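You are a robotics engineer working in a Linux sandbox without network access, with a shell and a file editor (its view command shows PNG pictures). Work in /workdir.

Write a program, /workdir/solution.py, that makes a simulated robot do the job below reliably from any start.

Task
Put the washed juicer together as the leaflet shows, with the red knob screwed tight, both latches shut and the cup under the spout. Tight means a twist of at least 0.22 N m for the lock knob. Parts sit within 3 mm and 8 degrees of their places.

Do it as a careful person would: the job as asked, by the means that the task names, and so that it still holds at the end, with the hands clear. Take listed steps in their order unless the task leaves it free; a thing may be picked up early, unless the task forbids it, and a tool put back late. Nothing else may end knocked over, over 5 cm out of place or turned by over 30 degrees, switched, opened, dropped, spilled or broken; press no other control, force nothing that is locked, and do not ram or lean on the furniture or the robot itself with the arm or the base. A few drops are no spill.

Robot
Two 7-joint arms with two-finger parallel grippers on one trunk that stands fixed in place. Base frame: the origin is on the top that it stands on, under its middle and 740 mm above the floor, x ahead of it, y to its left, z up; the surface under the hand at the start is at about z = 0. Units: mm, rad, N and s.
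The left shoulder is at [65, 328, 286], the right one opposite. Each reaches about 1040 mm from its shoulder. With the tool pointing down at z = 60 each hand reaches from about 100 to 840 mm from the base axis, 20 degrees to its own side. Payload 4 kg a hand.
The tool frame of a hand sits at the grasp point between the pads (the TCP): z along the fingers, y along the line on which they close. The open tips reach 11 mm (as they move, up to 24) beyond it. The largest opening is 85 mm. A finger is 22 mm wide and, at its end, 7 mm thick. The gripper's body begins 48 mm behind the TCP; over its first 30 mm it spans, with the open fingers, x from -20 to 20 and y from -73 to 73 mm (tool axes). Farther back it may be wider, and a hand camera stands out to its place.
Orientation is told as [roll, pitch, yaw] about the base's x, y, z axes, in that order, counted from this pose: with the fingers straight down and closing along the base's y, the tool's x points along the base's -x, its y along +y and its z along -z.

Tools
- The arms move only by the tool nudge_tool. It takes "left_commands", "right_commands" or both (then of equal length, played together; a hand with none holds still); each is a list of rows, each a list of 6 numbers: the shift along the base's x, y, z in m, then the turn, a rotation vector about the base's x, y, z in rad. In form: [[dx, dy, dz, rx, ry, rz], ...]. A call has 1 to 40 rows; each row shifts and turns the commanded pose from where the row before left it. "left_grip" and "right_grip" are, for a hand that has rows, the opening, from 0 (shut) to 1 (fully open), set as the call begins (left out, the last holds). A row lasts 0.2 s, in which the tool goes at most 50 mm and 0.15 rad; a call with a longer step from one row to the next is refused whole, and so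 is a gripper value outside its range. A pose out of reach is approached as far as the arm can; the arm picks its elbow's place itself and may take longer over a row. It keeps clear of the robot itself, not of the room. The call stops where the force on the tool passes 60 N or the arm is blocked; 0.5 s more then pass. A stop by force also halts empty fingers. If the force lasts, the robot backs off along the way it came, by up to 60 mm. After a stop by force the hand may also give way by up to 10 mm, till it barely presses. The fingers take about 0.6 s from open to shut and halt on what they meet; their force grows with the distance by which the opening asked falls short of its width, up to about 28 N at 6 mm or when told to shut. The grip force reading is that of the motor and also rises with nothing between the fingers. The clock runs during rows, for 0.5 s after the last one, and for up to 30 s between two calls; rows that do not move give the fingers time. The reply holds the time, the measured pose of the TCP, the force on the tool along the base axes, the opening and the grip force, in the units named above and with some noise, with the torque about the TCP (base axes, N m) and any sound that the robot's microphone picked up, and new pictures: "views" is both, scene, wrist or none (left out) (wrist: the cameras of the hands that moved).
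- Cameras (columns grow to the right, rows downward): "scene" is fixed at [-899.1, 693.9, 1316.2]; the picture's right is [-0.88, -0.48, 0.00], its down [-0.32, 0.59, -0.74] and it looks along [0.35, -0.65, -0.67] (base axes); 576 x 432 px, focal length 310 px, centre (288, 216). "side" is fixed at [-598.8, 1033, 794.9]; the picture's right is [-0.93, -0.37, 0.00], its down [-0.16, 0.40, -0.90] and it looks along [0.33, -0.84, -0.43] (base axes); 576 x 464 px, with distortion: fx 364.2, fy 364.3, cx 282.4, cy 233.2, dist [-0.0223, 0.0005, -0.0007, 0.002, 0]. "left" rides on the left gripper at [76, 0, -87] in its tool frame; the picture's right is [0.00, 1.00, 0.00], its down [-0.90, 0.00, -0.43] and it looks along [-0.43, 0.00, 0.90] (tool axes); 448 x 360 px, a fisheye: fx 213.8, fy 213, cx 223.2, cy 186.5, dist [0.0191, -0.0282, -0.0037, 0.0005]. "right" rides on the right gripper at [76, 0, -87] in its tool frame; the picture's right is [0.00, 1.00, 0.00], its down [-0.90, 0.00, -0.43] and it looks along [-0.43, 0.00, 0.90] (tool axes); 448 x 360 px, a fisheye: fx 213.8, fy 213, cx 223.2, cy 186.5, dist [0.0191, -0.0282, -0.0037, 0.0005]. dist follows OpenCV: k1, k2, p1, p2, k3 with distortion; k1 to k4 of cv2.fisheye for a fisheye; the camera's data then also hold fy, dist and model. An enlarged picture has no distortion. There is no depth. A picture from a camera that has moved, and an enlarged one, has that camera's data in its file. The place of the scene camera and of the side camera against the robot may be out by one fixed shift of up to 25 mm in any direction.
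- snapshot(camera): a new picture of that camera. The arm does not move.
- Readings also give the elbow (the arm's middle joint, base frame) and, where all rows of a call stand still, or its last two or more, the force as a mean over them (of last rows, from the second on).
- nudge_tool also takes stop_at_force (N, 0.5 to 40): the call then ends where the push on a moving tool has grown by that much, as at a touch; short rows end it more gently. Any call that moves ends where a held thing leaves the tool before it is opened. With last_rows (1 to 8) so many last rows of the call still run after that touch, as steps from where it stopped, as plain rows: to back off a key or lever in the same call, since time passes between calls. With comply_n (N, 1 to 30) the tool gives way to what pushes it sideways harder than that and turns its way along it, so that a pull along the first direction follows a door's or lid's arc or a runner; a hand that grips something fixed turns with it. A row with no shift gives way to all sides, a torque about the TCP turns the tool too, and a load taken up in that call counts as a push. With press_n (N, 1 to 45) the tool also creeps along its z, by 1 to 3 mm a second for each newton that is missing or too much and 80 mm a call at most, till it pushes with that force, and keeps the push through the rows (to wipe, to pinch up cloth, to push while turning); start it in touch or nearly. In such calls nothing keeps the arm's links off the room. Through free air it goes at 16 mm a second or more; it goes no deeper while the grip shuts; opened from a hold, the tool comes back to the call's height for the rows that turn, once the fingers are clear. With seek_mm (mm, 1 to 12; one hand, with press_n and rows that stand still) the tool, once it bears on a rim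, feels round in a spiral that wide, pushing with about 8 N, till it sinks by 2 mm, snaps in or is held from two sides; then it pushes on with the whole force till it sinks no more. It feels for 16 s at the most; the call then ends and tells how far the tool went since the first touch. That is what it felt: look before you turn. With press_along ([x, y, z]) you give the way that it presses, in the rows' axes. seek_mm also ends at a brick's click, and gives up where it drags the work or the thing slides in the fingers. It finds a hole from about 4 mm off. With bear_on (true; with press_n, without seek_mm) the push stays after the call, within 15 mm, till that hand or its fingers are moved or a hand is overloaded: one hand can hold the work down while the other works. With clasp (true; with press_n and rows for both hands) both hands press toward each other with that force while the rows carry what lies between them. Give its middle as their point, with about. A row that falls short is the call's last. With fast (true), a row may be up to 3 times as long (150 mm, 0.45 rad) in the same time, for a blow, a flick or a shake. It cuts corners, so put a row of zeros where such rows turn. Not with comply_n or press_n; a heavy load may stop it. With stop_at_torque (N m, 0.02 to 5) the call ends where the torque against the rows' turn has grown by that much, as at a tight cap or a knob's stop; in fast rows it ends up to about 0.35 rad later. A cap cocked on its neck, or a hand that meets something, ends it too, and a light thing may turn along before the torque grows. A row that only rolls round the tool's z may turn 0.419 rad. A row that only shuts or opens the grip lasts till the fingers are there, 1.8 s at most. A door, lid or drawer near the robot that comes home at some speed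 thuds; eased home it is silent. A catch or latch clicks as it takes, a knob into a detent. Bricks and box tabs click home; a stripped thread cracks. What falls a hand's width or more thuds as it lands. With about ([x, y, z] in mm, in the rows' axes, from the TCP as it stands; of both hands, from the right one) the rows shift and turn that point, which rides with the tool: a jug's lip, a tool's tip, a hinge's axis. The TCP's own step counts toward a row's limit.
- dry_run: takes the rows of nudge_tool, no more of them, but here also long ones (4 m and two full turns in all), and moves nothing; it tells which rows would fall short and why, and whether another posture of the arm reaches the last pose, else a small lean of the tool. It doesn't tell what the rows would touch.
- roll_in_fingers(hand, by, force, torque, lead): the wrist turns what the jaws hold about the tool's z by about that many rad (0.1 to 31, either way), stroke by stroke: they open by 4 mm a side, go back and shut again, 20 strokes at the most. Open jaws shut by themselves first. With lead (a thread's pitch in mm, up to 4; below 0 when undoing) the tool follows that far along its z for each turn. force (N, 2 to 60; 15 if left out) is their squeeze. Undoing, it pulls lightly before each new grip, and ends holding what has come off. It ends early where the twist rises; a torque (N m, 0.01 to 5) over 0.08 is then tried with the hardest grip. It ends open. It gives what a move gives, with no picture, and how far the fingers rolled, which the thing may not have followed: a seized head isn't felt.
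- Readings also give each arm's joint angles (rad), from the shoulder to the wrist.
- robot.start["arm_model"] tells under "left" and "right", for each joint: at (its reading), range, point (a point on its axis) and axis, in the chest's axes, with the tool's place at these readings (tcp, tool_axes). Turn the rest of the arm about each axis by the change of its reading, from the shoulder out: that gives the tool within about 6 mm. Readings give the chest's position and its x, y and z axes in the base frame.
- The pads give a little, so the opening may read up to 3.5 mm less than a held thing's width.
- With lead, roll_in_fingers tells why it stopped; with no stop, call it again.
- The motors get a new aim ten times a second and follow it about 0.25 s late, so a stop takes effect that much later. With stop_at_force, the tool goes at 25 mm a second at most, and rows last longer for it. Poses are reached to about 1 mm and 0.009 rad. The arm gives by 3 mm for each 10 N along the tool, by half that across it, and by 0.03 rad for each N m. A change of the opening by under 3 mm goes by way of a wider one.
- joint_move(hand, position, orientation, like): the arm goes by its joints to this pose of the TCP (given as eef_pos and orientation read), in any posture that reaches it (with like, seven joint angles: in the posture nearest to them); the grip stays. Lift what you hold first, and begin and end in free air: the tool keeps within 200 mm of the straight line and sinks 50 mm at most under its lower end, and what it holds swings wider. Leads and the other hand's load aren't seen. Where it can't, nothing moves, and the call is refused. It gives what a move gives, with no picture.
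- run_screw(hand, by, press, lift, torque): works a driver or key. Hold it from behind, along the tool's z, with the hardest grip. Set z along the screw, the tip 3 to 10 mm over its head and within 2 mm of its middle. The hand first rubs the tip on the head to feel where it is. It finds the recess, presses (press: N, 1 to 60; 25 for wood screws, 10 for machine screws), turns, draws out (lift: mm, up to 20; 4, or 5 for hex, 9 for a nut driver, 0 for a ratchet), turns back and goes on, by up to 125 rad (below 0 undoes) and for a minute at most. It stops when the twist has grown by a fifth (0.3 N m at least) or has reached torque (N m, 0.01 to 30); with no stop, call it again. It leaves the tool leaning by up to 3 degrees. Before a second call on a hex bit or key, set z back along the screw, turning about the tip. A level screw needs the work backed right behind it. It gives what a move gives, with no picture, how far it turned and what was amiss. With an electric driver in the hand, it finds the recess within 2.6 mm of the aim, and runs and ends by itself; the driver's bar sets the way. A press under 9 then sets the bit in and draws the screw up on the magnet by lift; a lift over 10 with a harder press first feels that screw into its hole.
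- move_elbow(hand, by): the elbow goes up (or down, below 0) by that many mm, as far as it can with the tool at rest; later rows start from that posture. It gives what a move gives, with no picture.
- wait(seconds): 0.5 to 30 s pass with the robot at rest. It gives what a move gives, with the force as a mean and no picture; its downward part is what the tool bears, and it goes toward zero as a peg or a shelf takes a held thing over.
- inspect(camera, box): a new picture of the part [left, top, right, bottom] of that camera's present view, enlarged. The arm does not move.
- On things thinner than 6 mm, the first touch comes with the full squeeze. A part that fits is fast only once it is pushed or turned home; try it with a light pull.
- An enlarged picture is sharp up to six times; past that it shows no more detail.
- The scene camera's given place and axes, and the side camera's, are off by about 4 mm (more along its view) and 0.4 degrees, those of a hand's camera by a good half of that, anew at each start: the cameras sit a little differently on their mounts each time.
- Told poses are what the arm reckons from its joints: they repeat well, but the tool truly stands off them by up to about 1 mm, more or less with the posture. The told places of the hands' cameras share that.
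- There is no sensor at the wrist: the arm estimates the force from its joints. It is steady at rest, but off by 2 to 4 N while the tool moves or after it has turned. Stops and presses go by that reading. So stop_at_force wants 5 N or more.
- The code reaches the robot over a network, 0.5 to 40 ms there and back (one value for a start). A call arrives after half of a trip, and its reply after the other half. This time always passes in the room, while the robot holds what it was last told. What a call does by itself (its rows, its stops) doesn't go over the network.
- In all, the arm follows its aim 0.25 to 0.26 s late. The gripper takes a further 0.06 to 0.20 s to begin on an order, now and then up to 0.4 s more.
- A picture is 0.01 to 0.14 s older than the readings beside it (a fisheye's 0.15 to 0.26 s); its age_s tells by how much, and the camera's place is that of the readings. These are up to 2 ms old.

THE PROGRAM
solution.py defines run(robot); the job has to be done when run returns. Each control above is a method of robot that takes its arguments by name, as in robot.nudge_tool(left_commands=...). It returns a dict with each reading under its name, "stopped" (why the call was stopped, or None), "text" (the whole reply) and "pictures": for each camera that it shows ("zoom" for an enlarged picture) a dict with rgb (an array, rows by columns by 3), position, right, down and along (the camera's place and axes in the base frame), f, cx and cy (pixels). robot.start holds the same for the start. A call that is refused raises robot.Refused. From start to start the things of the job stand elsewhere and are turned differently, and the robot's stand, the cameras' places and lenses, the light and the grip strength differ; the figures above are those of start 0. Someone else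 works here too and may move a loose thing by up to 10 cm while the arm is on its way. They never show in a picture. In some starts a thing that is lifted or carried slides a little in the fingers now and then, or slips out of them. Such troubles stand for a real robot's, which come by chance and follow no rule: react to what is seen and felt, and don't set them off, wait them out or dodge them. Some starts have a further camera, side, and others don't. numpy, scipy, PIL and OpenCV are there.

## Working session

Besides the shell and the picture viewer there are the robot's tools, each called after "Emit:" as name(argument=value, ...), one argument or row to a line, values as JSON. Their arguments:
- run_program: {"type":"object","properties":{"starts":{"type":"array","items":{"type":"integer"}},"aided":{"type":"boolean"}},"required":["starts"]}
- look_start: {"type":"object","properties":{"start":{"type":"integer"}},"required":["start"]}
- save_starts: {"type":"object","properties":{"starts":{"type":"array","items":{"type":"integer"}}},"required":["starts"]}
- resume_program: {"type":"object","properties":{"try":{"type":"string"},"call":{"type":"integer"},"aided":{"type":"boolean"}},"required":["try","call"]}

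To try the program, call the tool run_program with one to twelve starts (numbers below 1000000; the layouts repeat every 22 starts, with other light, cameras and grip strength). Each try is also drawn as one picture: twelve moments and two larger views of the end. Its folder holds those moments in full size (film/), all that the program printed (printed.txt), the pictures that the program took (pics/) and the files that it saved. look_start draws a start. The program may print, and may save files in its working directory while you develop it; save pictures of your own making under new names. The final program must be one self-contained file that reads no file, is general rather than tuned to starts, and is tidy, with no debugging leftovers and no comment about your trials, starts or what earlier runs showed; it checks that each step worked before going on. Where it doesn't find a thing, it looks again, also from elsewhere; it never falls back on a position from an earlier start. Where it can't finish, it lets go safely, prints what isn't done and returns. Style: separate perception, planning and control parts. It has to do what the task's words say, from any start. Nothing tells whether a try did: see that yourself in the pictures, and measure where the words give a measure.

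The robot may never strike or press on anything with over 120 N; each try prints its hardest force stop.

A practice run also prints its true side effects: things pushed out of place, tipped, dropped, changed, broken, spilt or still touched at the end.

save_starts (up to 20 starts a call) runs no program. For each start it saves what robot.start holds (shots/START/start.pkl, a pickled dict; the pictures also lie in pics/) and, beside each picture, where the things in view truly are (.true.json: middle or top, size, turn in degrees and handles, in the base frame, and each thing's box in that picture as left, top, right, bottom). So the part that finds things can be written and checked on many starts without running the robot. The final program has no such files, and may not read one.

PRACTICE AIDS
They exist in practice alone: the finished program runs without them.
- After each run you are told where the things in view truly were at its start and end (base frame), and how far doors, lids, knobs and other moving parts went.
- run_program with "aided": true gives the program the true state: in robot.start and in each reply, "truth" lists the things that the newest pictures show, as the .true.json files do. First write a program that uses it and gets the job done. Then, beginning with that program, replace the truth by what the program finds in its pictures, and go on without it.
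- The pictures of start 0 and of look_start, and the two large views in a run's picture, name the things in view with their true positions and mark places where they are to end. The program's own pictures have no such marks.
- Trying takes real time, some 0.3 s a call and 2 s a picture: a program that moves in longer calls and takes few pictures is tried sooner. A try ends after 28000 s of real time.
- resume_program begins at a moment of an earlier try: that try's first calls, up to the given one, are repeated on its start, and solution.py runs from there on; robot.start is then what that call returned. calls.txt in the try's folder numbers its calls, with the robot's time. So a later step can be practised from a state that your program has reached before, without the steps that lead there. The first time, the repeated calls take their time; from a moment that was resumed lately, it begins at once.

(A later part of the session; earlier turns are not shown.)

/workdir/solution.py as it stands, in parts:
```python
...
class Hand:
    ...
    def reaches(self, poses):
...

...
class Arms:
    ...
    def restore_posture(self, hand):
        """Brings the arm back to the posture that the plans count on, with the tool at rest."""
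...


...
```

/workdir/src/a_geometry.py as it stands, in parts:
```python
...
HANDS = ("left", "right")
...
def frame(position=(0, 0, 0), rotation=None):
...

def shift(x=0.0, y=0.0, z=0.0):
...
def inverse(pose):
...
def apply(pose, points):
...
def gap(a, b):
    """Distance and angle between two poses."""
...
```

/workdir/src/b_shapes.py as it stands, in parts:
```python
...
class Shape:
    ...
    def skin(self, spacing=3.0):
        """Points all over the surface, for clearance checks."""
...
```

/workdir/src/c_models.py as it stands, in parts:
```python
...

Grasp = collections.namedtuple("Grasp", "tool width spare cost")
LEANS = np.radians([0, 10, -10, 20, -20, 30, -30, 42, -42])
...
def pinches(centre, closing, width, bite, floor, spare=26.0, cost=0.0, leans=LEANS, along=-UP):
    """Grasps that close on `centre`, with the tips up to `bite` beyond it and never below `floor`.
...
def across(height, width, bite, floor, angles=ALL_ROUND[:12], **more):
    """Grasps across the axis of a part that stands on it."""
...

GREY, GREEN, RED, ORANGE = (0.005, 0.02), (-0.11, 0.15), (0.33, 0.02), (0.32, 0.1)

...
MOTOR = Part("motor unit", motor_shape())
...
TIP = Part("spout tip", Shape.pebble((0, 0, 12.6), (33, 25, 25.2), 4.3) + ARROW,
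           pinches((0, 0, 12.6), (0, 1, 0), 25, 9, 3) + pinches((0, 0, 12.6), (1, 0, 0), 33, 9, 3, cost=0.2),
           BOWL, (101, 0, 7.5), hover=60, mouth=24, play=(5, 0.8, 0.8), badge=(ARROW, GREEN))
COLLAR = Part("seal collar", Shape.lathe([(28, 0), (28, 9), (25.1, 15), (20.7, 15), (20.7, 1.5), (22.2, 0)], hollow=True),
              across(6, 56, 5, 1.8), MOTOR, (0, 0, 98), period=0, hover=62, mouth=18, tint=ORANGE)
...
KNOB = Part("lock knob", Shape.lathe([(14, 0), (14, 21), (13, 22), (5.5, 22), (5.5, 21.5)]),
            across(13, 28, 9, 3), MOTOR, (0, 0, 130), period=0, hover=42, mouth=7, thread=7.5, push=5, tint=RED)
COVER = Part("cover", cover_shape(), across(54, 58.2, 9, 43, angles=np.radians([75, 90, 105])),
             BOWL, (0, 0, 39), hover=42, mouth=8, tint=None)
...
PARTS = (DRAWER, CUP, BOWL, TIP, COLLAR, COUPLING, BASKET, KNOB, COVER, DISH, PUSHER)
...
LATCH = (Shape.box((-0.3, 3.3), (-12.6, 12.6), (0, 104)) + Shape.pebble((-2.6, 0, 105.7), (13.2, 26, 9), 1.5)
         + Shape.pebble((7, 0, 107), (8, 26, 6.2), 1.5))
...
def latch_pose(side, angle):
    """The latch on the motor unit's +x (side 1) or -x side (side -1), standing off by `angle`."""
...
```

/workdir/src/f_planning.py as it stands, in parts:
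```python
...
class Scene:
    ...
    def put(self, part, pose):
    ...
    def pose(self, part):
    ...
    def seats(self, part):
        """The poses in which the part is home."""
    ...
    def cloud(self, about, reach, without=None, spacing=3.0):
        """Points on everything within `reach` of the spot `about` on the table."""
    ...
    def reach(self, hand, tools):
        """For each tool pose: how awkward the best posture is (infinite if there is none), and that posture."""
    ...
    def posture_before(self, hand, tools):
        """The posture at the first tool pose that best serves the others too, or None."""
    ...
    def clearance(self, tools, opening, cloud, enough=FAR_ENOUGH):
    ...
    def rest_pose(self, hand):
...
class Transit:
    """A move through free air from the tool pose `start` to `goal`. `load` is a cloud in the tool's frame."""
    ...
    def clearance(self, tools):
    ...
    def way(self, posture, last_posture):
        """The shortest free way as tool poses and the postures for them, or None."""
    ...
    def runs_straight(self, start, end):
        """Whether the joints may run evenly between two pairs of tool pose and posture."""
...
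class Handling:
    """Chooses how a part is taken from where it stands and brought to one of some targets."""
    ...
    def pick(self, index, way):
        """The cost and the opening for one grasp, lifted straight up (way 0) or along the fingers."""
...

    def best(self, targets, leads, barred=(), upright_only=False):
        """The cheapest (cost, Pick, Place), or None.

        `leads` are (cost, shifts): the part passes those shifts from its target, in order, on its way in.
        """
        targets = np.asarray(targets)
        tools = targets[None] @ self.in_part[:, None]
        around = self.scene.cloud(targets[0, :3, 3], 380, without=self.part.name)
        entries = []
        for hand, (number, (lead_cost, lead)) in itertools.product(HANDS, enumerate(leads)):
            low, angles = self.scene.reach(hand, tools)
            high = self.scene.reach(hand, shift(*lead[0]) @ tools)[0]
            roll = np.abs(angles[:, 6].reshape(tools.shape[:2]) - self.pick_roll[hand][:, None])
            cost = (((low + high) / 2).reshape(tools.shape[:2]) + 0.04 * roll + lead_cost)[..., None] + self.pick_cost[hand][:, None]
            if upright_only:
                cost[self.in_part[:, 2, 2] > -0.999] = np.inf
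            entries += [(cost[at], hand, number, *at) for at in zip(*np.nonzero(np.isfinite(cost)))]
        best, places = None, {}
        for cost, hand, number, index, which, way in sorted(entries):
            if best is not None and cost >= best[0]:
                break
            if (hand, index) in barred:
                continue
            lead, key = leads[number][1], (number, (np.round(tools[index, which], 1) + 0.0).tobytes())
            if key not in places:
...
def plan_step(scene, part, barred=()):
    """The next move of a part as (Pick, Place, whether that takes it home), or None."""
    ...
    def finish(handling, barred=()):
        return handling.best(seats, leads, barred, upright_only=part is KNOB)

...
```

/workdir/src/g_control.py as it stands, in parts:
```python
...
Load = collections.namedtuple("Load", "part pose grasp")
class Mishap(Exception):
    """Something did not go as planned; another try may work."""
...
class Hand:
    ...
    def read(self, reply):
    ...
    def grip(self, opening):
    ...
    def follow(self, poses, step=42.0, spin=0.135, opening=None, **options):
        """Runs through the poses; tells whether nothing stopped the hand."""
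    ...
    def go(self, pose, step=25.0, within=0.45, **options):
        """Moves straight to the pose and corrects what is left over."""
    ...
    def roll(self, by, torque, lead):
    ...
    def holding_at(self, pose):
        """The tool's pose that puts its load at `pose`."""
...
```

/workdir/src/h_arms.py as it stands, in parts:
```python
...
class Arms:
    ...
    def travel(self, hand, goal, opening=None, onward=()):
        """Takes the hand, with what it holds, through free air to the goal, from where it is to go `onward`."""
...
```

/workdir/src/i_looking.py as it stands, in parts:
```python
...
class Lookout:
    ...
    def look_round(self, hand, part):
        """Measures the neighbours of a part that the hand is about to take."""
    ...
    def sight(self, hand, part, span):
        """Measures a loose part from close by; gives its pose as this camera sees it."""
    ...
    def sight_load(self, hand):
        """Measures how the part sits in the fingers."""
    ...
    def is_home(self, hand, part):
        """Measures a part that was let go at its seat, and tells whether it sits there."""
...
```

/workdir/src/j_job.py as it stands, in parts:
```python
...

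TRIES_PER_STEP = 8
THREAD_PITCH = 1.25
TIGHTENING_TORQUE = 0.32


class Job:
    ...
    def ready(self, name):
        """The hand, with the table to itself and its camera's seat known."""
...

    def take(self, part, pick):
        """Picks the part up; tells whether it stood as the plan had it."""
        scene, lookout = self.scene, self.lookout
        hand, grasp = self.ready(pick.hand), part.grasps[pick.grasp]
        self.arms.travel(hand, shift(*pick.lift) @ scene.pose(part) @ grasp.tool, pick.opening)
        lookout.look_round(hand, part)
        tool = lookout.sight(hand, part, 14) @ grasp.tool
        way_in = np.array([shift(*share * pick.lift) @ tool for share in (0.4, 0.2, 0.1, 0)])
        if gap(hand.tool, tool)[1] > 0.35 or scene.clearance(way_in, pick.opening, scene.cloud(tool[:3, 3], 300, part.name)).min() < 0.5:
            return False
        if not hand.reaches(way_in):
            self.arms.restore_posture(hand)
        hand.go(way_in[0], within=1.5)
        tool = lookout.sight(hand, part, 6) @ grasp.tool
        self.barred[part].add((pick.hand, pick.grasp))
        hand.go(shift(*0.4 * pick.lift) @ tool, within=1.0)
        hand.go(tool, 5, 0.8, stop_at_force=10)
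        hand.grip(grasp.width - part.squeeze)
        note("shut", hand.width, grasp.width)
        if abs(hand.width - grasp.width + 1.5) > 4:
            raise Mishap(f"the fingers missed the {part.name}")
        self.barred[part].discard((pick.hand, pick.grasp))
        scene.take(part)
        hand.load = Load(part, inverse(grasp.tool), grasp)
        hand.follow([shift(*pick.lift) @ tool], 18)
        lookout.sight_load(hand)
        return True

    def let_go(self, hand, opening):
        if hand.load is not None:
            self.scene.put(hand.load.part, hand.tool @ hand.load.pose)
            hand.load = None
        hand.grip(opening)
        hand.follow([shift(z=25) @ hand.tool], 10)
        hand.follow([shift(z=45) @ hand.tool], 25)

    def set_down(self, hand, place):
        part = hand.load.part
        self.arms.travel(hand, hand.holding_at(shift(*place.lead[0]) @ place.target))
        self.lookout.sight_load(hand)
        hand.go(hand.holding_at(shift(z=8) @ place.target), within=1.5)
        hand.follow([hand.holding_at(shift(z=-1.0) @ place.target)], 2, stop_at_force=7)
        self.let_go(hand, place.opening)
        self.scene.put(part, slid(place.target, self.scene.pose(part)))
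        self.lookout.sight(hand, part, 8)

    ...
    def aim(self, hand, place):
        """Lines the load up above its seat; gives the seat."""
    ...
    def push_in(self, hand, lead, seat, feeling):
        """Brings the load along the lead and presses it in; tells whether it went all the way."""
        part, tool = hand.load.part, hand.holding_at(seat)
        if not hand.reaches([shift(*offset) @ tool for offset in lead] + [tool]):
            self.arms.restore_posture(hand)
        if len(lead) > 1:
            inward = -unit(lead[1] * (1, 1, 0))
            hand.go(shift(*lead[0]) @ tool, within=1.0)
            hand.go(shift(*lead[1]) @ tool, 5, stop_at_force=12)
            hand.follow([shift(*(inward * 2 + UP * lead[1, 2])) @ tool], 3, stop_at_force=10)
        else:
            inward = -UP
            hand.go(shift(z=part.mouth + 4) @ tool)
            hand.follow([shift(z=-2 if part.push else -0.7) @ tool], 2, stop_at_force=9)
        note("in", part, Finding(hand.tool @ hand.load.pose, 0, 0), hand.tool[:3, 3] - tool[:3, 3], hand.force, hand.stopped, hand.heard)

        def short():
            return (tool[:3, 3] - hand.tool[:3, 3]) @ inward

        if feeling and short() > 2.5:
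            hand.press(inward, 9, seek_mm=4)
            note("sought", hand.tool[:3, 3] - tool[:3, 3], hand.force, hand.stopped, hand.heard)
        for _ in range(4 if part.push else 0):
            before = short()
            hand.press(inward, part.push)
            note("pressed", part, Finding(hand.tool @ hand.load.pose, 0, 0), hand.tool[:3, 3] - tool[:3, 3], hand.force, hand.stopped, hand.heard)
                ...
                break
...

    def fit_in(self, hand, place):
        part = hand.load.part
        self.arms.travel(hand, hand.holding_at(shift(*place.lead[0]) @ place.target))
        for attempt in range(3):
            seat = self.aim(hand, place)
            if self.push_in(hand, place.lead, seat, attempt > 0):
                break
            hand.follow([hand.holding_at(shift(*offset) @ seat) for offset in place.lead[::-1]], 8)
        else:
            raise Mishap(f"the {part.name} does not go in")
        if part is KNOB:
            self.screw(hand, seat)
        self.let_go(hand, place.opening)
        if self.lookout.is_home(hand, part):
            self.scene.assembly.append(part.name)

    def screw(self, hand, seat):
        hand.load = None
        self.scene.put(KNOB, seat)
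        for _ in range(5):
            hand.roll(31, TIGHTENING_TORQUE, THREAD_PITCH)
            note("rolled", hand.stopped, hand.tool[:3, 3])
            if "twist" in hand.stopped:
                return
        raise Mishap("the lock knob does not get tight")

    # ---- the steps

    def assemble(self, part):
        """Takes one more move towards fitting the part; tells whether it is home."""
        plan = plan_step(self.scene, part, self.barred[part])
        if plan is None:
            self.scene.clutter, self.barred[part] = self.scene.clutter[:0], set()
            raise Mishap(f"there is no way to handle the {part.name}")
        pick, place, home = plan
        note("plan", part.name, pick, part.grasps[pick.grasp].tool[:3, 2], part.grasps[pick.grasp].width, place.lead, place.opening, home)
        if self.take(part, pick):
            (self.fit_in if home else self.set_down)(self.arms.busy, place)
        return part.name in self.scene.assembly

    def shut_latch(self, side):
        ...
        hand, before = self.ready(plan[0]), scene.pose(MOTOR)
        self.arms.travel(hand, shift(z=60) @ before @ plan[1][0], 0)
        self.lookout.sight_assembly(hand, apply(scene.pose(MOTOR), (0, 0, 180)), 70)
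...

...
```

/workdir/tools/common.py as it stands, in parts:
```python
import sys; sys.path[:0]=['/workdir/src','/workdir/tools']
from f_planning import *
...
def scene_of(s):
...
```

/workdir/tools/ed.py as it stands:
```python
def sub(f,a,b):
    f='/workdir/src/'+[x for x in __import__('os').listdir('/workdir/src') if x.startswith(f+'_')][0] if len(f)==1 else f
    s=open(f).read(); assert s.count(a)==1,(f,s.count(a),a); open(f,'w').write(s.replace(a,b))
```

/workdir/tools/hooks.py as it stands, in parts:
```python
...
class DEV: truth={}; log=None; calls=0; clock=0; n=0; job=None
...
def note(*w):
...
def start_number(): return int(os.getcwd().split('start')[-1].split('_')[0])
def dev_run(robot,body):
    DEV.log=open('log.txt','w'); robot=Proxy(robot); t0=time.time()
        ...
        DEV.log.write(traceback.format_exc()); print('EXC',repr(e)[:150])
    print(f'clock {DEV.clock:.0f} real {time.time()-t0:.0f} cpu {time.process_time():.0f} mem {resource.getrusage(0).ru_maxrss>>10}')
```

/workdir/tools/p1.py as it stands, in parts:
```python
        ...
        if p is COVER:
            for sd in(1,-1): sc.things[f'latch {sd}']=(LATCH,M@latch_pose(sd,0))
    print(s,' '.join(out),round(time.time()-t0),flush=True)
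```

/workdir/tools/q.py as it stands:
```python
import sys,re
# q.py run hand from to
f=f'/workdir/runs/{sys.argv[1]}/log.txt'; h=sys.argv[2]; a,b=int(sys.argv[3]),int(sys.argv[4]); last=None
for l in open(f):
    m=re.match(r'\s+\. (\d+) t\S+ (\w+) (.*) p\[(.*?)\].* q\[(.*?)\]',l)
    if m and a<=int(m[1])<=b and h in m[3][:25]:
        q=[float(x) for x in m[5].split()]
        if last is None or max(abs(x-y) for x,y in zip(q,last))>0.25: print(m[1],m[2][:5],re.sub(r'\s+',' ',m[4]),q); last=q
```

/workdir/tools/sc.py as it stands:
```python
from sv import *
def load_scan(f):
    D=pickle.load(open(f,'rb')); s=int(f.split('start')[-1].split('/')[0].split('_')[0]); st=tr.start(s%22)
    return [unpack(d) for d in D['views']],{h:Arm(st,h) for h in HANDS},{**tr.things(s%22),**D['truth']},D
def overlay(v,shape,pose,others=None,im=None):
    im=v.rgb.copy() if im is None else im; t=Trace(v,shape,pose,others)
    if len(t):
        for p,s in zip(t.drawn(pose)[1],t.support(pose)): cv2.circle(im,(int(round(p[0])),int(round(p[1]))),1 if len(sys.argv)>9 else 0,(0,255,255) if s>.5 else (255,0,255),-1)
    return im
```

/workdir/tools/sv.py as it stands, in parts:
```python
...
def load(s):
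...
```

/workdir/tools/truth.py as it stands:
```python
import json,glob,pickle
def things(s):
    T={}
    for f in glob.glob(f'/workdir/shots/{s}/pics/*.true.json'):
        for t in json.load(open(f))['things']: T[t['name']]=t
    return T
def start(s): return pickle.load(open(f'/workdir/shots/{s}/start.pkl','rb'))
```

```bash
cd /workdir && cat > /tmp/e3.py <<'EOF'
import sys; sys.path.insert(0,'/workdir/tools')
from ed import sub
s=open('/workdir/src/j_job.py').read()
a=s.index('    def take('); b=s.index('    def let_go(')
s=s[:a]+'''    def take(self, part, pick):
        """Picks the part up; tells whether it stood as the plan had it."""
        scene, lookout = self.scene, self.lookout
        hand, grasp = self.ready(pick.hand), part.grasps[pick.grasp]
        tool = scene.pose(part) @ grasp.tool
        self.arms.travel(hand, shift(*pick.lift) @ tool, pick.opening, [tool])
        lookout.look_round(hand, part)
        tool = lookout.sight(hand, part, 14) @ grasp.tool
        way_in = np.array([shift(*share * pick.lift) @ tool for share in (0.4, 0.2, 0.1, 0)])
        if gap(hand.tool, tool)[1] > 0.35 or scene.clearance(way_in, pick.opening, scene.cloud(tool[:3, 3], 300, part.name)).min() < 0.5:
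            return False
        hand.go(way_in[0], within=1.5)
        tool = lookout.sight(hand, part, 6) @ grasp.tool
        self.barred[part].add((pick.hand, pick.grasp))
        hand.go(shift(*0.4 * pick.lift) @ tool, within=1.0)
        self.seize(hand, part, grasp, tool)
        self.barred[part].discard((pick.hand, pick.grasp))
        hand.follow([shift(*pick.lift) @ tool], 18)
        lookout.sight_load(hand)
        return True

    def seize(self, hand, part, grasp, tool):
        """Brings the open fingers round the part and shuts them."""
        hand.go(tool, 5, 0.8, stop_at_force=10)
        hand.grip(grasp.width - part.squeeze)
        note("shut", hand.width, grasp.width)
        if abs(hand.width - grasp.width + 1.5) > 4:
            raise Mishap(f"the fingers missed the {part.name}")
        self.scene.take(part)
        hand.load = Load(part, inverse(grasp.tool), grasp)

'''+s[b:]
a=s.index('    def fit_in('); b=s.index('    # ---- the steps')
s=s[:a]+'''    def fit_in(self, hand, place):
        """Puts the load into its seat, and takes it out for another try where it is not home."""
        part, _, grasp = hand.load
        self.carry(hand, place)
        for attempt in range(TRIES_AT_SEAT):
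            seat = self.aim(hand, place)
            if self.push_in(hand, place.lead, shift(z=part.thread) @ seat, attempt > 0):
                if part.thread:
                    self.screw(hand, seat)
                self.let_go(hand, place.opening)
                if self.lookout.is_home(hand, part):
                    self.scene.assembly.append(part.name)
                    return
                hand.go(shift(z=45) @ self.scene.pose(part) @ grasp.tool, within=1.0)
                self.seize(hand, part, grasp, self.scene.pose(part) @ grasp.tool)
                if part.thread:
                    self.unscrew(hand)
            self.pull_out(hand, place.lead, seat)
        raise Mishap(f"the {part.name} does not go in")

    def pull_out(self, hand, lead, seat):
        tool = frame(hand.holding_at(seat)[:3, 3], hand.tool[:3, :3])
        if not hand.follow([shift(*offset) @ tool for offset in lead[::-1]], 8):
            raise Mishap(f"the {hand.load.part.name} is stuck")

    def screw(self, hand, seat):
        part, hand.load = hand.load.part, None
        self.scene.put(part, seat)
        for _ in range(SCREWING_CALLS):
            hand.roll(31, TIGHTENING_TORQUE, THREAD_PITCH)
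            note("rolled", hand.stopped, hand.tool[:3, 3])
            if "twist" in hand.stopped:
                return
        raise Mishap(f"the {part.name} does not get tight")

    def unscrew(self, hand):
        for _ in range(SCREWING_CALLS):
            hand.roll(-31, 2 * TIGHTENING_TORQUE, -THREAD_PITCH)
            note("unrolled", hand.stopped, hand.tool[:3, 3], hand.width)
            if hand.width < hand.load.grasp.width + 2:
                return
        raise Mishap(f"the {hand.load.part.name} does not come off")

'''+s[b:]
open('/workdir/src/j_job.py','w').write(s)
sub('j','''        if not hand.reaches([shift(*offset) @ tool for offset in lead] + [tool]):
            self.arms.restore_posture(hand)
''','')
sub('j','''    def set_down(self, hand, place):
        part = hand.load.part
        self.arms.travel(hand, hand.holding_at(shift(*place.lead[0]) @ place.target))
''','''    def carry(self, hand, place):
        """Takes the load to where its way into the place begins."""
        tools = [hand.holding_at(shift(*offset) @ place.target) for offset in (*place.lead, (0, 0, 0))]
        self.arms.travel(hand, tools[0], onward=tools[1:])

    def set_down(self, hand, place):
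        part = hand.load.part
        self.carry(hand, place)
''')
sub('j','''TRIES_PER_STEP = 8
''','''TRIES_PER_STEP = 8
TRIES_AT_SEAT = 4
SCREWING_CALLS = 6
''')
sub('j','''before @ plan[1][0], 0)''','''before @ plan[1][0], 0, before @ plan[1][[0, -1]])''')
EOF
python3 /tmp/e3.py && cat > tools/p3.py <<'EOF'
from common import *
import time
def trip(sc,h,a,qa,b,opening,load=None,onward=()):
    last=sc.posture_before(h,[b,*onward])
    if last is None: return 'X',qa
    t=Transit(sc,h,a,b,opening,load); way=t.way(qa,last); out=''
    if way is None: return 'NOWAY',last
    here=(a,qa)
    while way:
        for c in range(len(way),0,-1):
            if t.runs_straight(here,way[c-1]): out+='j'; break
        else: out+='R'; c=min(3,len(way))
        here=way[c-1]; way=way[c:]
    return out,last
for s in eval(sys.argv[1]):
    sc=scene_of(s); M=sc.pose(MOTOR); out=[]; t0=time.time(); at={h:(sc.rest_pose(h),sc.reach(h,sc.rest_pose(h))[1][0]) for h in HANDS}
    for p in PARTS:
        for k in range(3):
            b=plan_step(sc,p)
            if b is None: out.append(p.name.upper()+'--'); sc.put(p,sc.seats(p)[0]); break
            pk,pl,home=b; g=p.grasps[pk.grasp]; h=pk.hand
            if h!=sc.busy: r=sc.rest_pose(sc.busy); at[sc.busy]=(r,sc.reach(sc.busy,r)[1][0]); sc.busy=h
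            a=shift(*pk.lift)@sc.pose(p)@g.tool; z=shift(*pl.lead[0])@pl.target@g.tool
            w0,q=trip(sc,h,*at[h],a,pk.opening,None,[sc.pose(p)@g.tool])
            sc.take(p); w1,q=trip(sc,h,a,q,z,g.width,apply(inverse(g.tool),p.shape.skin(8.)),[pl.target@g.tool]); at[h]=(shift(z=70)@pl.target@g.tool,q)
            sc.put(p,pl.target)
            out.append(f"{p.name.split()[-1][:3]} {h[0]}{round(math.degrees(math.acos(-g.tool[2,2])))}"+('' if home else '>')+f' {w0}/{w1}')
            if home: break
        if p is COVER:
            for sd in(1,-1): sc.things[f'latch {sd}']=(LATCH,M@latch_pose(sd,0))
    print(s,'; '.join(out),'|',round(time.time()-t0),flush=True)
EOF
export OMP_NUM_THREADS=1 OPENBLAS_NUM_THREADS=1; (python3 tools/p3.py "range(0,22,2)" > /tmp/o1 2>&1 &  python3 tools/p3.py "range(1,22,2)" > /tmp/o2 2>&1; wait); cat /tmp/o1 /tmp/o2
```

```text
0 dra r20 j/jj; cup l10 jj/jj; bow r0 j/jj; tip r0 jj/jj; col r10 j/jj; cou r10 jj/jj; bas r33 jj/jj; kno r20> jj/jj; kno r0 j/jj; cov r10 j/j; dis r11 jj/jj; pus r0 j/jj | 15
2 dra r20> j/jjj; dra l0 jj/jj; cup l20 j/jj; bow r0 j/jj; tip r10 jj/jjj; col r10 jj/jj; cou r10 jj/jj; bas r0 j/jj; kno r0 jj/jj; cov r0 j/jj; dis r11 jj/jj; pus r10 j/jj | 11
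4 dra r20> j/jjj; dra l0 jj/jj; cup l20 jj/jj; bow r0 j/jj; tip r0 jj/jj; col r10 jj/jj; cou r10 jj/jj; bas r0 j/jj; kno r42> jj/jjj; kno r0 j/jj; cov r10 j/j; dis r11 jj/jj; pus r10 j/jj | 12
6 dra r30 j/jj; cup r42 j/jj; bow r0 j/jj; tip r0 jj/jj; col r10 jj/jj; cou l20 jj/jj; bas l33 jj/jj; kno r30> j/jjj; kno r0 j/jj; cov r0 j/jj; dis r11 jj/jj; pus r0 j/jj | 11
8 dra r20> j/jjj; dra r20 j/jjj; cup r20 j/jjj; bow r0 j/jj; tip r0 jj/jjj; col l10 jjR/jj; cou l42 jjj/jjjj; bas l33 jj/jj; kno l30> NOWAY/jjj; kno r0 jj/jj; cov r0 j/jj; dis r11 jj/jj; pus r10 jj/jj | 18
10 dra r20> j/jjj; dra l0 jj/jjj; cup l10 j/jj; bow r0 j/jj; tip l20 jjj/jj; col r0 jj/jj; cou l10 jjj/jjRjj; bas l0 j/jj; kno l10> jj/jjjj; kno l0 j/jj; cov l0 j/jj; dis l11 jj/jj; pus r10 jj/jj | 12
12 dra l20 jjj/jj; cup l10 jj/j; bow r0 j/jj; tip r10 jj/jj; col r10 j/jj; cou l10 jjj/jj; bas l33 jj/jjj; kno l10> jj/j; kno r0 jj/jj; cov r10 j/jj; dis r11 jj/jj; pus r0 j/jj | 10
14 dra r20 j/jj; cup r10 j/jj; bow r10 jj/jj; tip r0 jj/jj; col r0 jj/jj; cou l10 jj/jj; bas l33 jj/jj; kno l0 NOWAY/jj; cov l0 j/jj; dis l11 jj/jj; pus r10 jj/jj | 9
16 dra r20 j/jj; cup r10 j/jj; bow r0 j/jj; tip l20> jj/j; tip r0 jj/jjj; col l20 jj/jj; cou l30 jj/jj; bas l33 j/jj; kno r20> j/jjj; kno r0 j/jj; cov r0 j/jj; dis r11 jj/jj; pus r0 j/jj | 12
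18 dra r20 j/jj; cup l10 jj/NOWAY; bow r10 j/jj; tip r10 jj/jjj; col r10 j/jj; cou l10 jj/jjj; bas l33 jj/jjj; kno l20> jj/j; kno r0 jj/jj; cov r0 j/j; dis r11 jj/jj; pus r0 j/jj | 11
20 dra r0 j/jjj; cup r10 jj/j; bow r0 j/jj; tip r20 jj/j; col r10 jj/jj; cou l42 jj/jj; bas l33 jjj/jj; kno r20> j/jj; kno r0 j/jj; cov r0 j/jj; dis r11 jj/jj; pus r30 jj/jj | 9
1 dra r30 j/jjj; cup r42 jjj/jj; bow r20 jjj/jjjj; tip r0 jj/j; col r10 j/jj; cou l10 jj/jj; bas l33 jj/jj; kno r20> j/jjj; kno r0 j/jj; cov r0 j/j; dis r11 j/jj; pus r20 j/jj | 13
3 dra r20> j/jjjj; dra r0 j/jjj; cup r10 jj/jjj; bow r0 jjj/jj; tip r10 jj/j; col r10 j/jj; cou r10 jj/jj; bas r33 jj/jjjj; kno r0 jjj/jj; cov r0 j/jj; dis r11 jj/jj; pus r10 j/jj | 11
5 dra r0 jj/jjj; cup l10 jjj/jj; bow l10 jj/jj; tip r10 jj/jj; col l10 j/jj; cou l10 jj/jj; bas l0 j/jj; kno l0 jj/jj; cov l0 j/jj; dis l11 jj/jj; pus r10 jj/jj | 10
7 dra r30 j/jjj; cup l0 jj/j; bow r0 j/jj; tip l0 jj/jj; col r0 jj/jj; cou r10 jj/jj; bas r33 jj/jj; kno l20> jj/jj; kno l0 j/jj; cov l10 j/jj; dis l11 jj/jjj; pus r0 jj/jj | 10
9 dra r42 j/jjjj; cup r10 jj/j; bow r10 j/jj; tip r0 jj/jj; col r10 jj/jjj; cou r10 jjj/jj; bas r33 jj/jj; kno r20> jj/jjj; kno r0 j/jj; cov r0 j/jj; dis l11 jjj/jj; pus r10 jj/jj | 12
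11 dra r20 j/j; cup l10 jj/jjj; bow r10 j/jj; tip r10 jj/jj; col r0 j/jj; cou r20 j/jj; bas r33 j/jj; kno l0 jj/jj; cov l0 j/jj; dis l11 jj/jjj; pus l20 NOWAY/NOWAY | 9
13 dra r42 j/jj; cup l10 jj/jjj; bow l10 jj/jj; SPOUT TIP--; col l10 jj/jj; cou r20 jjj/jj; bas r33 jj/jjj; kno l0 jjj/jj; cov l0 j/jj; dis l11 jj/jjj; pus l20 j/jj | 20
15 dra r30 j/jj; cup r20 jj/jjj; bow r0 jj/jj; tip l20> jj/jjjR; tip r0 jj/jj; col l10 jj/jj; cou l30 jj/jj; bas l33 jj/jj; kno r30> j/jjj; kno r0 j/jj; cov r0 j/jj; dis r11 jj/jj; pus r0 j/jj | 11
17 dra r20> j/jjjj; dra r10 j/jjj; cup r10 jj/jj; bow r0 j/jjj; tip r0 jj/jj; col r10 jj/jj; cou l10 jj/jj; bas l33 jj/jj; kno l0 jj/jjjj; cov l0 j/jj; dis l11 jj/jj; pus r0 jjj/jj | 9
19 dra r30 j/jj; cup r42 j/jj; bow r0 j/jj; tip r10 jj/jj; col l10 jj/jj; cou l10 jj/jjj; bas l33 j/jj; kno r0 j/jj; cov r0 j/jj; dis r11 jj/jj; pus r0 j/jj | 9
21 dra r0 j/jjj; cup r0 jj/jj; bow r10 j/jj; tip l10> jj/j; tip r0 jj/jj; col r30 jj/jjj; cou r10 jj/jj; bas r33 jj/jjj; kno r0 j/jj; cov r0 j/jj; dis r11 jj/jjj; pus r20 j/jj | 9
```

```bash
cd /workdir && cat > tools/top.py <<'EOF'
from common import *
def top(sc,c,R=260,f='/workdir/view/a.png',k=1.6):
    im=np.full((int(2*R*k),)*2+(3,),255,np.uint8); P=sc.cloud(np.array(c),R*1.5); P=P[np.argsort(P[:,2])]
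    for x,y,z in P: cv2.circle(im,(int((c[1]-y+R)*k),int((c[0]-x+R)*k)),1,tuple(int(v) for v in cv2.applyColorMap(np.uint8([[min(z,200)*1.27]]),cv2.COLORMAP_JET)[0,0]),-1)
    cv2.imwrite(f,im)
EOF
cat > /tmp/t3.py <<'EOF'
import sys; sys.path.insert(0,'/workdir/tools')
from top import *
import c_models
sc=scene_of(13)
for p in PARTS[:3]: sc.put(p,sc.seats(p)[0])
print(sc.pose(TIP)); top(sc,sc.pose(TIP)[:2,3])
L=np.radians([0,10,-10,20,-20,30,-30,42,-42,52,-52,62,-62])
TIP.grasps=pinches((0,0,12.6),(0,1,0),25,9,3,leans=L)+pinches((0,0,12.6),(1,0,0),33,9,3,cost=0.2,leans=L)
H=Handling(sc,TIP,sc.pose(TIP))
for i,g in enumerate(TIP.grasps):
    t=sc.pose(TIP)@g.tool
    print(i,g.width,t[:3,2].round(2),[round(float(sc.clearance([shift(*s*H.lifts[i,1])@t for s in(0,.2,.5,1)],g.width+5,H.around).min()),1)],np.round([H.pick(i,w)[0] for w in(0,1)],1),{h:H.pick_cost[h][i].round(1).tolist() for h in HANDS})
EOF
python3 /tmp/t3.py | cut -c1-150
```

```text
Still running in the background as job /tmp/bash_jobs.1000/e52f7d6f6cb2 (pid 4474).
```

View /workdir/view/a.png

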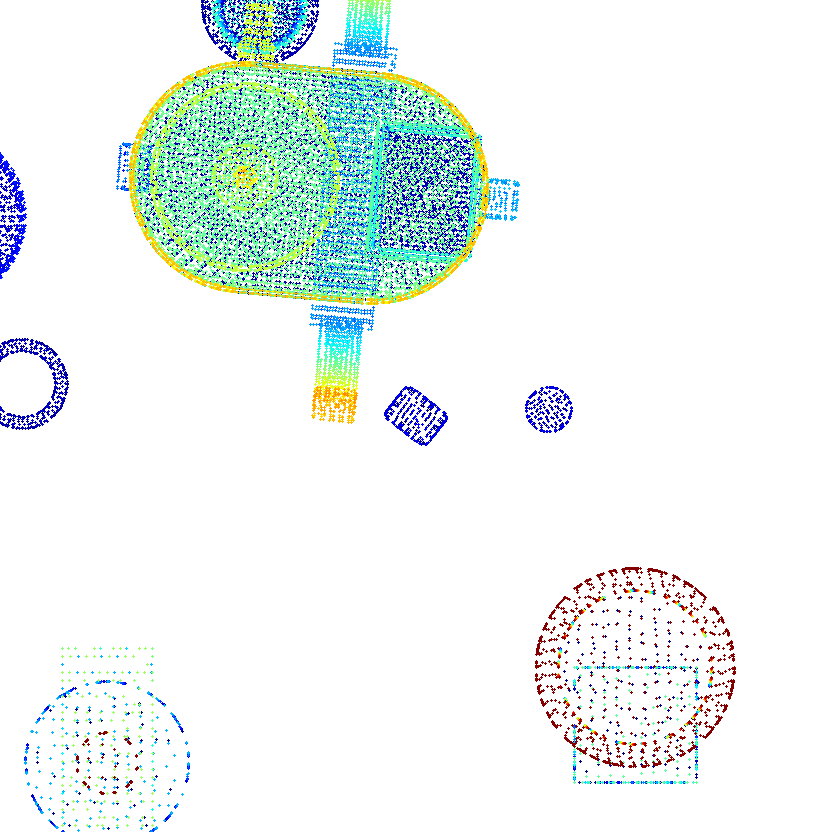

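```bash
cd /workdir && kill -- -$(cat /tmp/bash_jobs.1000/e52f7d6f6cb2/pid) 2>/dev/null; cat > tools/top.py <<'EOF'
from common import *
def top(sc,c,R=260,f='/workdir/view/a.png',k=1.6):
    im=np.full((int(2*R*k),)*2+(3,),255,np.uint8); P=sc.cloud(np.array(c),R*1.5); P=P[np.argsort(P[:,2])]
    lut=cv2.applyColorMap(np.arange(256,dtype=np.uint8)[None],cv2.COLORMAP_JET)[0].tolist()
    for x,y,z in P.tolist(): cv2.circle(im,(int((c[1]-y+R)*k),int((c[0]-x+R)*k)),1,lut[int(min(max(z,0),200)*1.27)],-1)
    cv2.imwrite(f,im)
EOF
export OMP_NUM_THREADS=1 OPENBLAS_NUM_THREADS=1; timeout 120 python3 /tmp/t3.py | cut -c1-150
```

```text
[[   0.61566148   -0.78801075    0.          217.        ]
 [   0.78801075    0.61566148    0.         -193.        ]
 [   0.            0.            1.            0.        ]
 [   0.            0.            0.            1.        ]]
0 25 [ 0.  0. -1.] [-10.9] [inf inf] {'left': [0.8, 0.8], 'right': [inf, inf]}
1 25 [-0.11 -0.14 -0.98] [-17.1] [inf inf] {'left': [0.9, 0.9], 'right': [inf, inf]}
2 25 [ 0.11  0.14 -0.98] [-0.7] [inf inf] {'left': [1.1, 1.3], 'right': [inf, inf]}
3 25 [-0.21 -0.27 -0.94] [-17.5] [inf inf] {'left': [1.3, 1.4], 'right': [1.5, 1.5]}
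4 25 [ 0.21  0.27 -0.94] [-22.1] [inf inf] {'left': [inf, inf], 'right': [inf, inf]}
5 25 [-0.31 -0.39 -0.87] [-17.3] [inf inf] {'left': [2.1, 2.1], 'right': [2.2, 2.2]}
6 25 [ 0.31  0.39 -0.87] [-22.9] [inf inf] {'left': [inf, inf], 'right': [inf, inf]}
7 25 [-0.41 -0.53 -0.74] [-17.5] [inf inf] {'left': [3.5, 3.5], 'right': [3.6, 3.7]}
8 25 [ 0.41  0.53 -0.74] [-23.0] [inf inf] {'left': [inf, inf], 'right': [inf, inf]}
9 25 [-0.49 -0.62 -0.62] [-20.0] [inf inf] {'left': [5.1, 5.2], 'right': [5.1, 5.2]}
10 25 [ 0.49  0.62 -0.62] [-22.1] [inf inf] {'left': [inf, inf], 'right': [inf, inf]}
11 25 [-0.54 -0.7  -0.47] [-23.0] [inf inf] {'left': [7.2, 7.4], 'right': [6.9, 7.1]}
12 25 [ 0.54  0.7  -0.47] [-29.1] [inf inf] {'left': [inf, inf], 'right': [inf, inf]}
13 25 [ 0.  0. -1.] [-10.9] [inf inf] {'left': [0.8, 0.8], 'right': [inf, inf]}
14 25 [-0.11 -0.14 -0.98] [-17.1] [inf inf] {'left': [0.9, 0.9], 'right': [inf, inf]}
15 25 [ 0.11  0.14 -0.98] [-5.9] [inf inf] {'left': [1.1, 1.3], 'right': [inf, inf]}
16 25 [-0.21 -0.27 -0.94] [-17.5] [inf inf] {'left': [1.3, 1.4], 'right': [1.1, 1.0]}
17 25 [ 0.21  0.27 -0.94] [-17.8] [inf inf] {'left': [inf, inf], 'right': [inf, inf]}
18 25 [-0.31 -0.39 -0.87] [-17.3] [inf inf] {'left': [2.1, 2.1], 'right': [1.5, 1.5]}
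19 25 [ 0.31  0.39 -0.87] [-22.9] [inf inf] {'left': [inf, inf], 'right': [inf, inf]}
20 25 [-0.41 -0.53 -0.74] [-21.1] [inf inf] {'left': [3.4, 3.4], 'right': [2.7, 2.8]}
21 25 [ 0.41  0.53 -0.74] [-23.0] [inf inf] {'left': [inf, inf], 'right': [inf, inf]}
22 25 [-0.49 -0.62 -0.62] [-22.6] [inf inf] {'left': [4.8, 4.8], 'right': [4.1, 4.2]}
23 25 [ 0.49  0.62 -0.62] [-22.1] [inf inf] {'left': [inf, inf], 'right': [inf, inf]}
24 25 [-0.54 -0.7  -0.47] [-29.1] [inf inf] {'left': [6.5, 6.6], 'right': [5.9, 6.0]}
25 25 [ 0.54  0.7  -0.47] [-20.8] [inf inf] {'left': [inf, inf], 'right': [inf, inf]}
26 33 [ 0.  0. -1.] [-12.2] [inf inf] {'left': [1.1, 1.2], 'right': [inf, inf]}
27 33 [-0.14  0.11 -0.98] [-7.0] [inf inf] {'left': [1.3, 1.4], 'right': [inf, inf]}
28 33 [ 0.14 -0.11 -0.98] [-12.9] [inf inf] {'left': [1.3, 1.3], 'right': [inf, inf]}
29 33 [-0.27  0.21 -0.94] [-6.9] [inf inf] {'left': [1.9, 2.0], 'right': [inf, inf]}
30 33 [ 0.27 -0.21 -0.94] [-12.9] [inf inf] {'left': [1.7, 1.8], 'right': [inf, inf]}
31 33 [-0.39  0.31 -0.87] [-8.9] [inf inf] {'left': [2.9, inf], 'right': [2.7, 2.6]}
32 33 [ 0.39 -0.31 -0.87] [-7.8] [inf inf] {'left': [2.7, 3.5], 'right': [inf, inf]}
33 33 [-0.53  0.41 -0.74] [-8.9] [inf inf] {'left': [inf, inf], 'right': [3.7, 3.6]}
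34 33 [ 0.53 -0.41 -0.74] [-21.9] [inf inf] {'left': [5.9, inf], 'right': [6.3, inf]}
35 33 [-0.62  0.49 -0.62] [-8.9] [inf inf] {'left': [inf, inf], 'right': [5.1, 5.1]}
36 33 [ 0.62 -0.49 -0.62] [-22.7] [inf inf] {'left': [inf, inf], 'right': [inf, inf]}
37 33 [-0.7   0.54 -0.47] [-12.1] [inf inf] {'left': [inf, inf], 'right': [6.8, 6.8]}
38 33 [ 0.7  -0.54 -0.47] [-29.4] [inf inf] {'left': [inf, inf], 'right': [inf, inf]}
39 33 [ 0.  0. -1.] [-12.2] [inf inf] {'left': [1.0, 1.0], 'right': [inf, inf]}
40 33 [-0.14  0.11 -0.98] [-7.0] [inf inf] {'left': [1.1, 1.1], 'right': [inf, inf]}
41 33 [ 0.14 -0.11 -0.98] [-12.9] [inf inf] {'left': [1.2, 1.3], 'right': [inf, inf]}
42 33 [-0.27  0.21 -0.94] [-9.0] [inf inf] {'left': [1.6, 1.7], 'right': [inf, inf]}
43 33 [ 0.27 -0.21 -0.94] [-12.9] [inf inf] {'left': [1.7, 1.8], 'right': [inf, inf]}
44 33 [-0.39  0.31 -0.87] [-9.0] [inf inf] {'left': [2.6, inf], 'right': [2.5, 2.3]}
45 33 [ 0.39 -0.31 -0.87] [-7.8] [inf inf] {'left': [2.7, 3.5], 'right': [inf, inf]}
46 33 [-0.53  0.41 -0.74] [-8.9] [inf inf] {'left': [inf, inf], 'right': [3.3, 3.2]}
47 33 [ 0.53 -0.41 -0.74] [-21.9] [inf inf] {'left': [6.1, inf], 'right': [6.8, inf]}
48 33 [-0.62  0.49 -0.62] [-8.9] [inf inf] {'left': [inf, inf], 'right': [4.5, 4.5]}
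49 33 [ 0.62 -0.49 -0.62] [-22.7] [inf inf] {'left': [inf, inf], 'right': [inf, inf]}
50 33 [-0.7   0.54 -0.47] [-29.4] [inf inf] {'left': [inf, inf], 'right': [6.1, 6.1]}
51 33 [ 0.7  -0.54 -0.47] [-20.8] [inf inf] {'left': [inf, inf], 'right': [inf, inf]}
```

View /workdir/view/a.png

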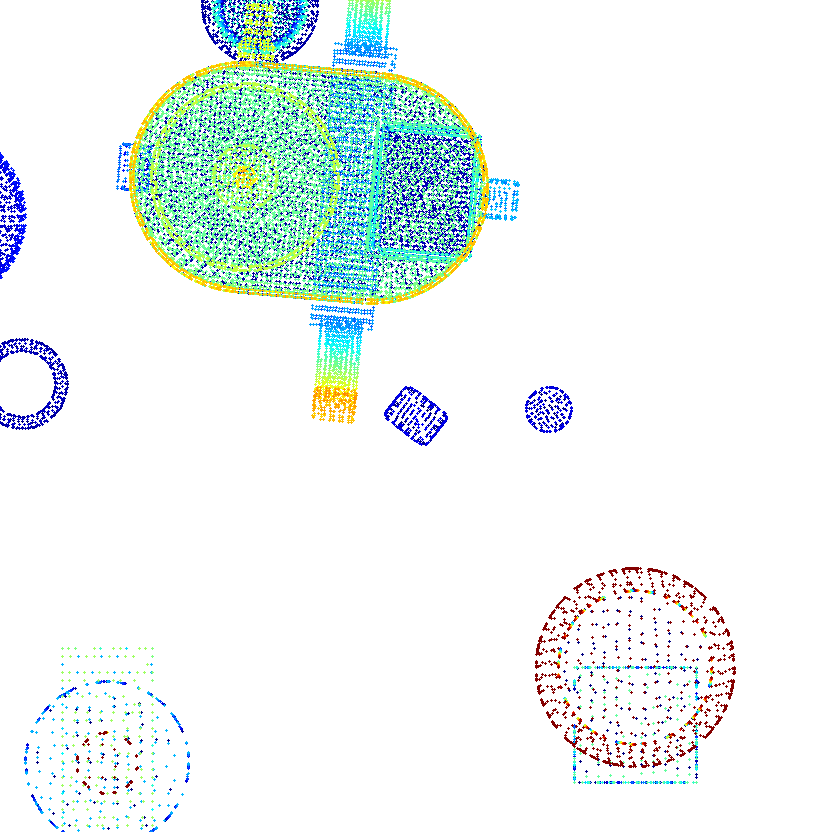

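```bash
cd /workdir && cat > /tmp/e4.py <<'EOF'
import sys; sys.path.insert(0,'/workdir/tools')
from ed import sub
sub('c','''Grasp = collections.namedtuple("Grasp", "tool width spare cost")''','''Grasp = collections.namedtuple("Grasp", "tool width spare cost fits", defaults=[True])''')
sub('c','''GREY, GREEN''','''def makeshift(grasps):
    """The grasps, marked as good for moving the part on the table but not for fitting it."""
    return [grasp._replace(fits=False) for grasp in grasps]


GREY, GREEN''')
sub('c','''pinches((0, 0, 12.6), (1, 0, 0), 33, 9, 3, cost=0.2),
''','''pinches((0, 0, 12.6), (1, 0, 0), 33, 9, 3, cost=0.2)
           + makeshift(across(12.6, 37.8, 9, 3, angles=np.radians([34, -34, 46, -46]), cost=3)),
''')
sub('c','''            across(13, 28, 9, 3), MOTOR,''','''            across(13, 28, 9, 3, leans=LEANS[:1]) + makeshift(across(13, 28, 9, 3, leans=LEANS[1:])),
            MOTOR,''')
sub('f','barred=(), upright_only=False):','barred=(), fitting=False):')
sub('f','''            if upright_only:
                cost[self.in_part[:, 2, 2] > -0.999] = np.inf
''','''            cost[[fitting and not grasp.fits for grasp in self.grasps]] = np.inf
''')
sub('f','upright_only=part is KNOB','fitting=True')
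sub('tools/hooks.py','''    print(f'clock {DEV''','''    try: report()
    except Exception as e: print('report',repr(e))
    print(f'clock {DEV''')
sub('tools/hooks.py','''def dev_run(''','''def report():
    T=DEV.truth
    if 'juicer motor unit' not in T: return
    DEV.log.write('TRUTH '+json.dumps(T)+'\\n')
def dev_run(''')
EOF
python3 /tmp/e4.py; export OMP_NUM_THREADS=1 OPENBLAS_NUM_THREADS=1; timeout 200 python3 tools/p3.py "[13]"; python3 tools/build.py hooks x1; free -m; (nohup sh -c 'for i in $(seq 1 700); do free -m | awk "/Mem/{print \$7}"; sleep 5; done' > /tmp/mem.log 2>&1 &)
```

```text
13 dra r42 j/jj; cup l10 jj/jjj; bow l10 jj/jj; tip l20> jj/NOWAY; tip l0 j/j; col l10 jj/jj; cou r20 jjj/jj; bas r33 jj/jjj; kno l0 jjj/jj; cov l0 j/jj; dis l11 jj/jjj; pus l20 j/jj | 45
2304 lines
               total        used        free      shared  buff/cache   available
Mem:            3984         358        3568          13         280        3626
Swap:              0           0           0
```

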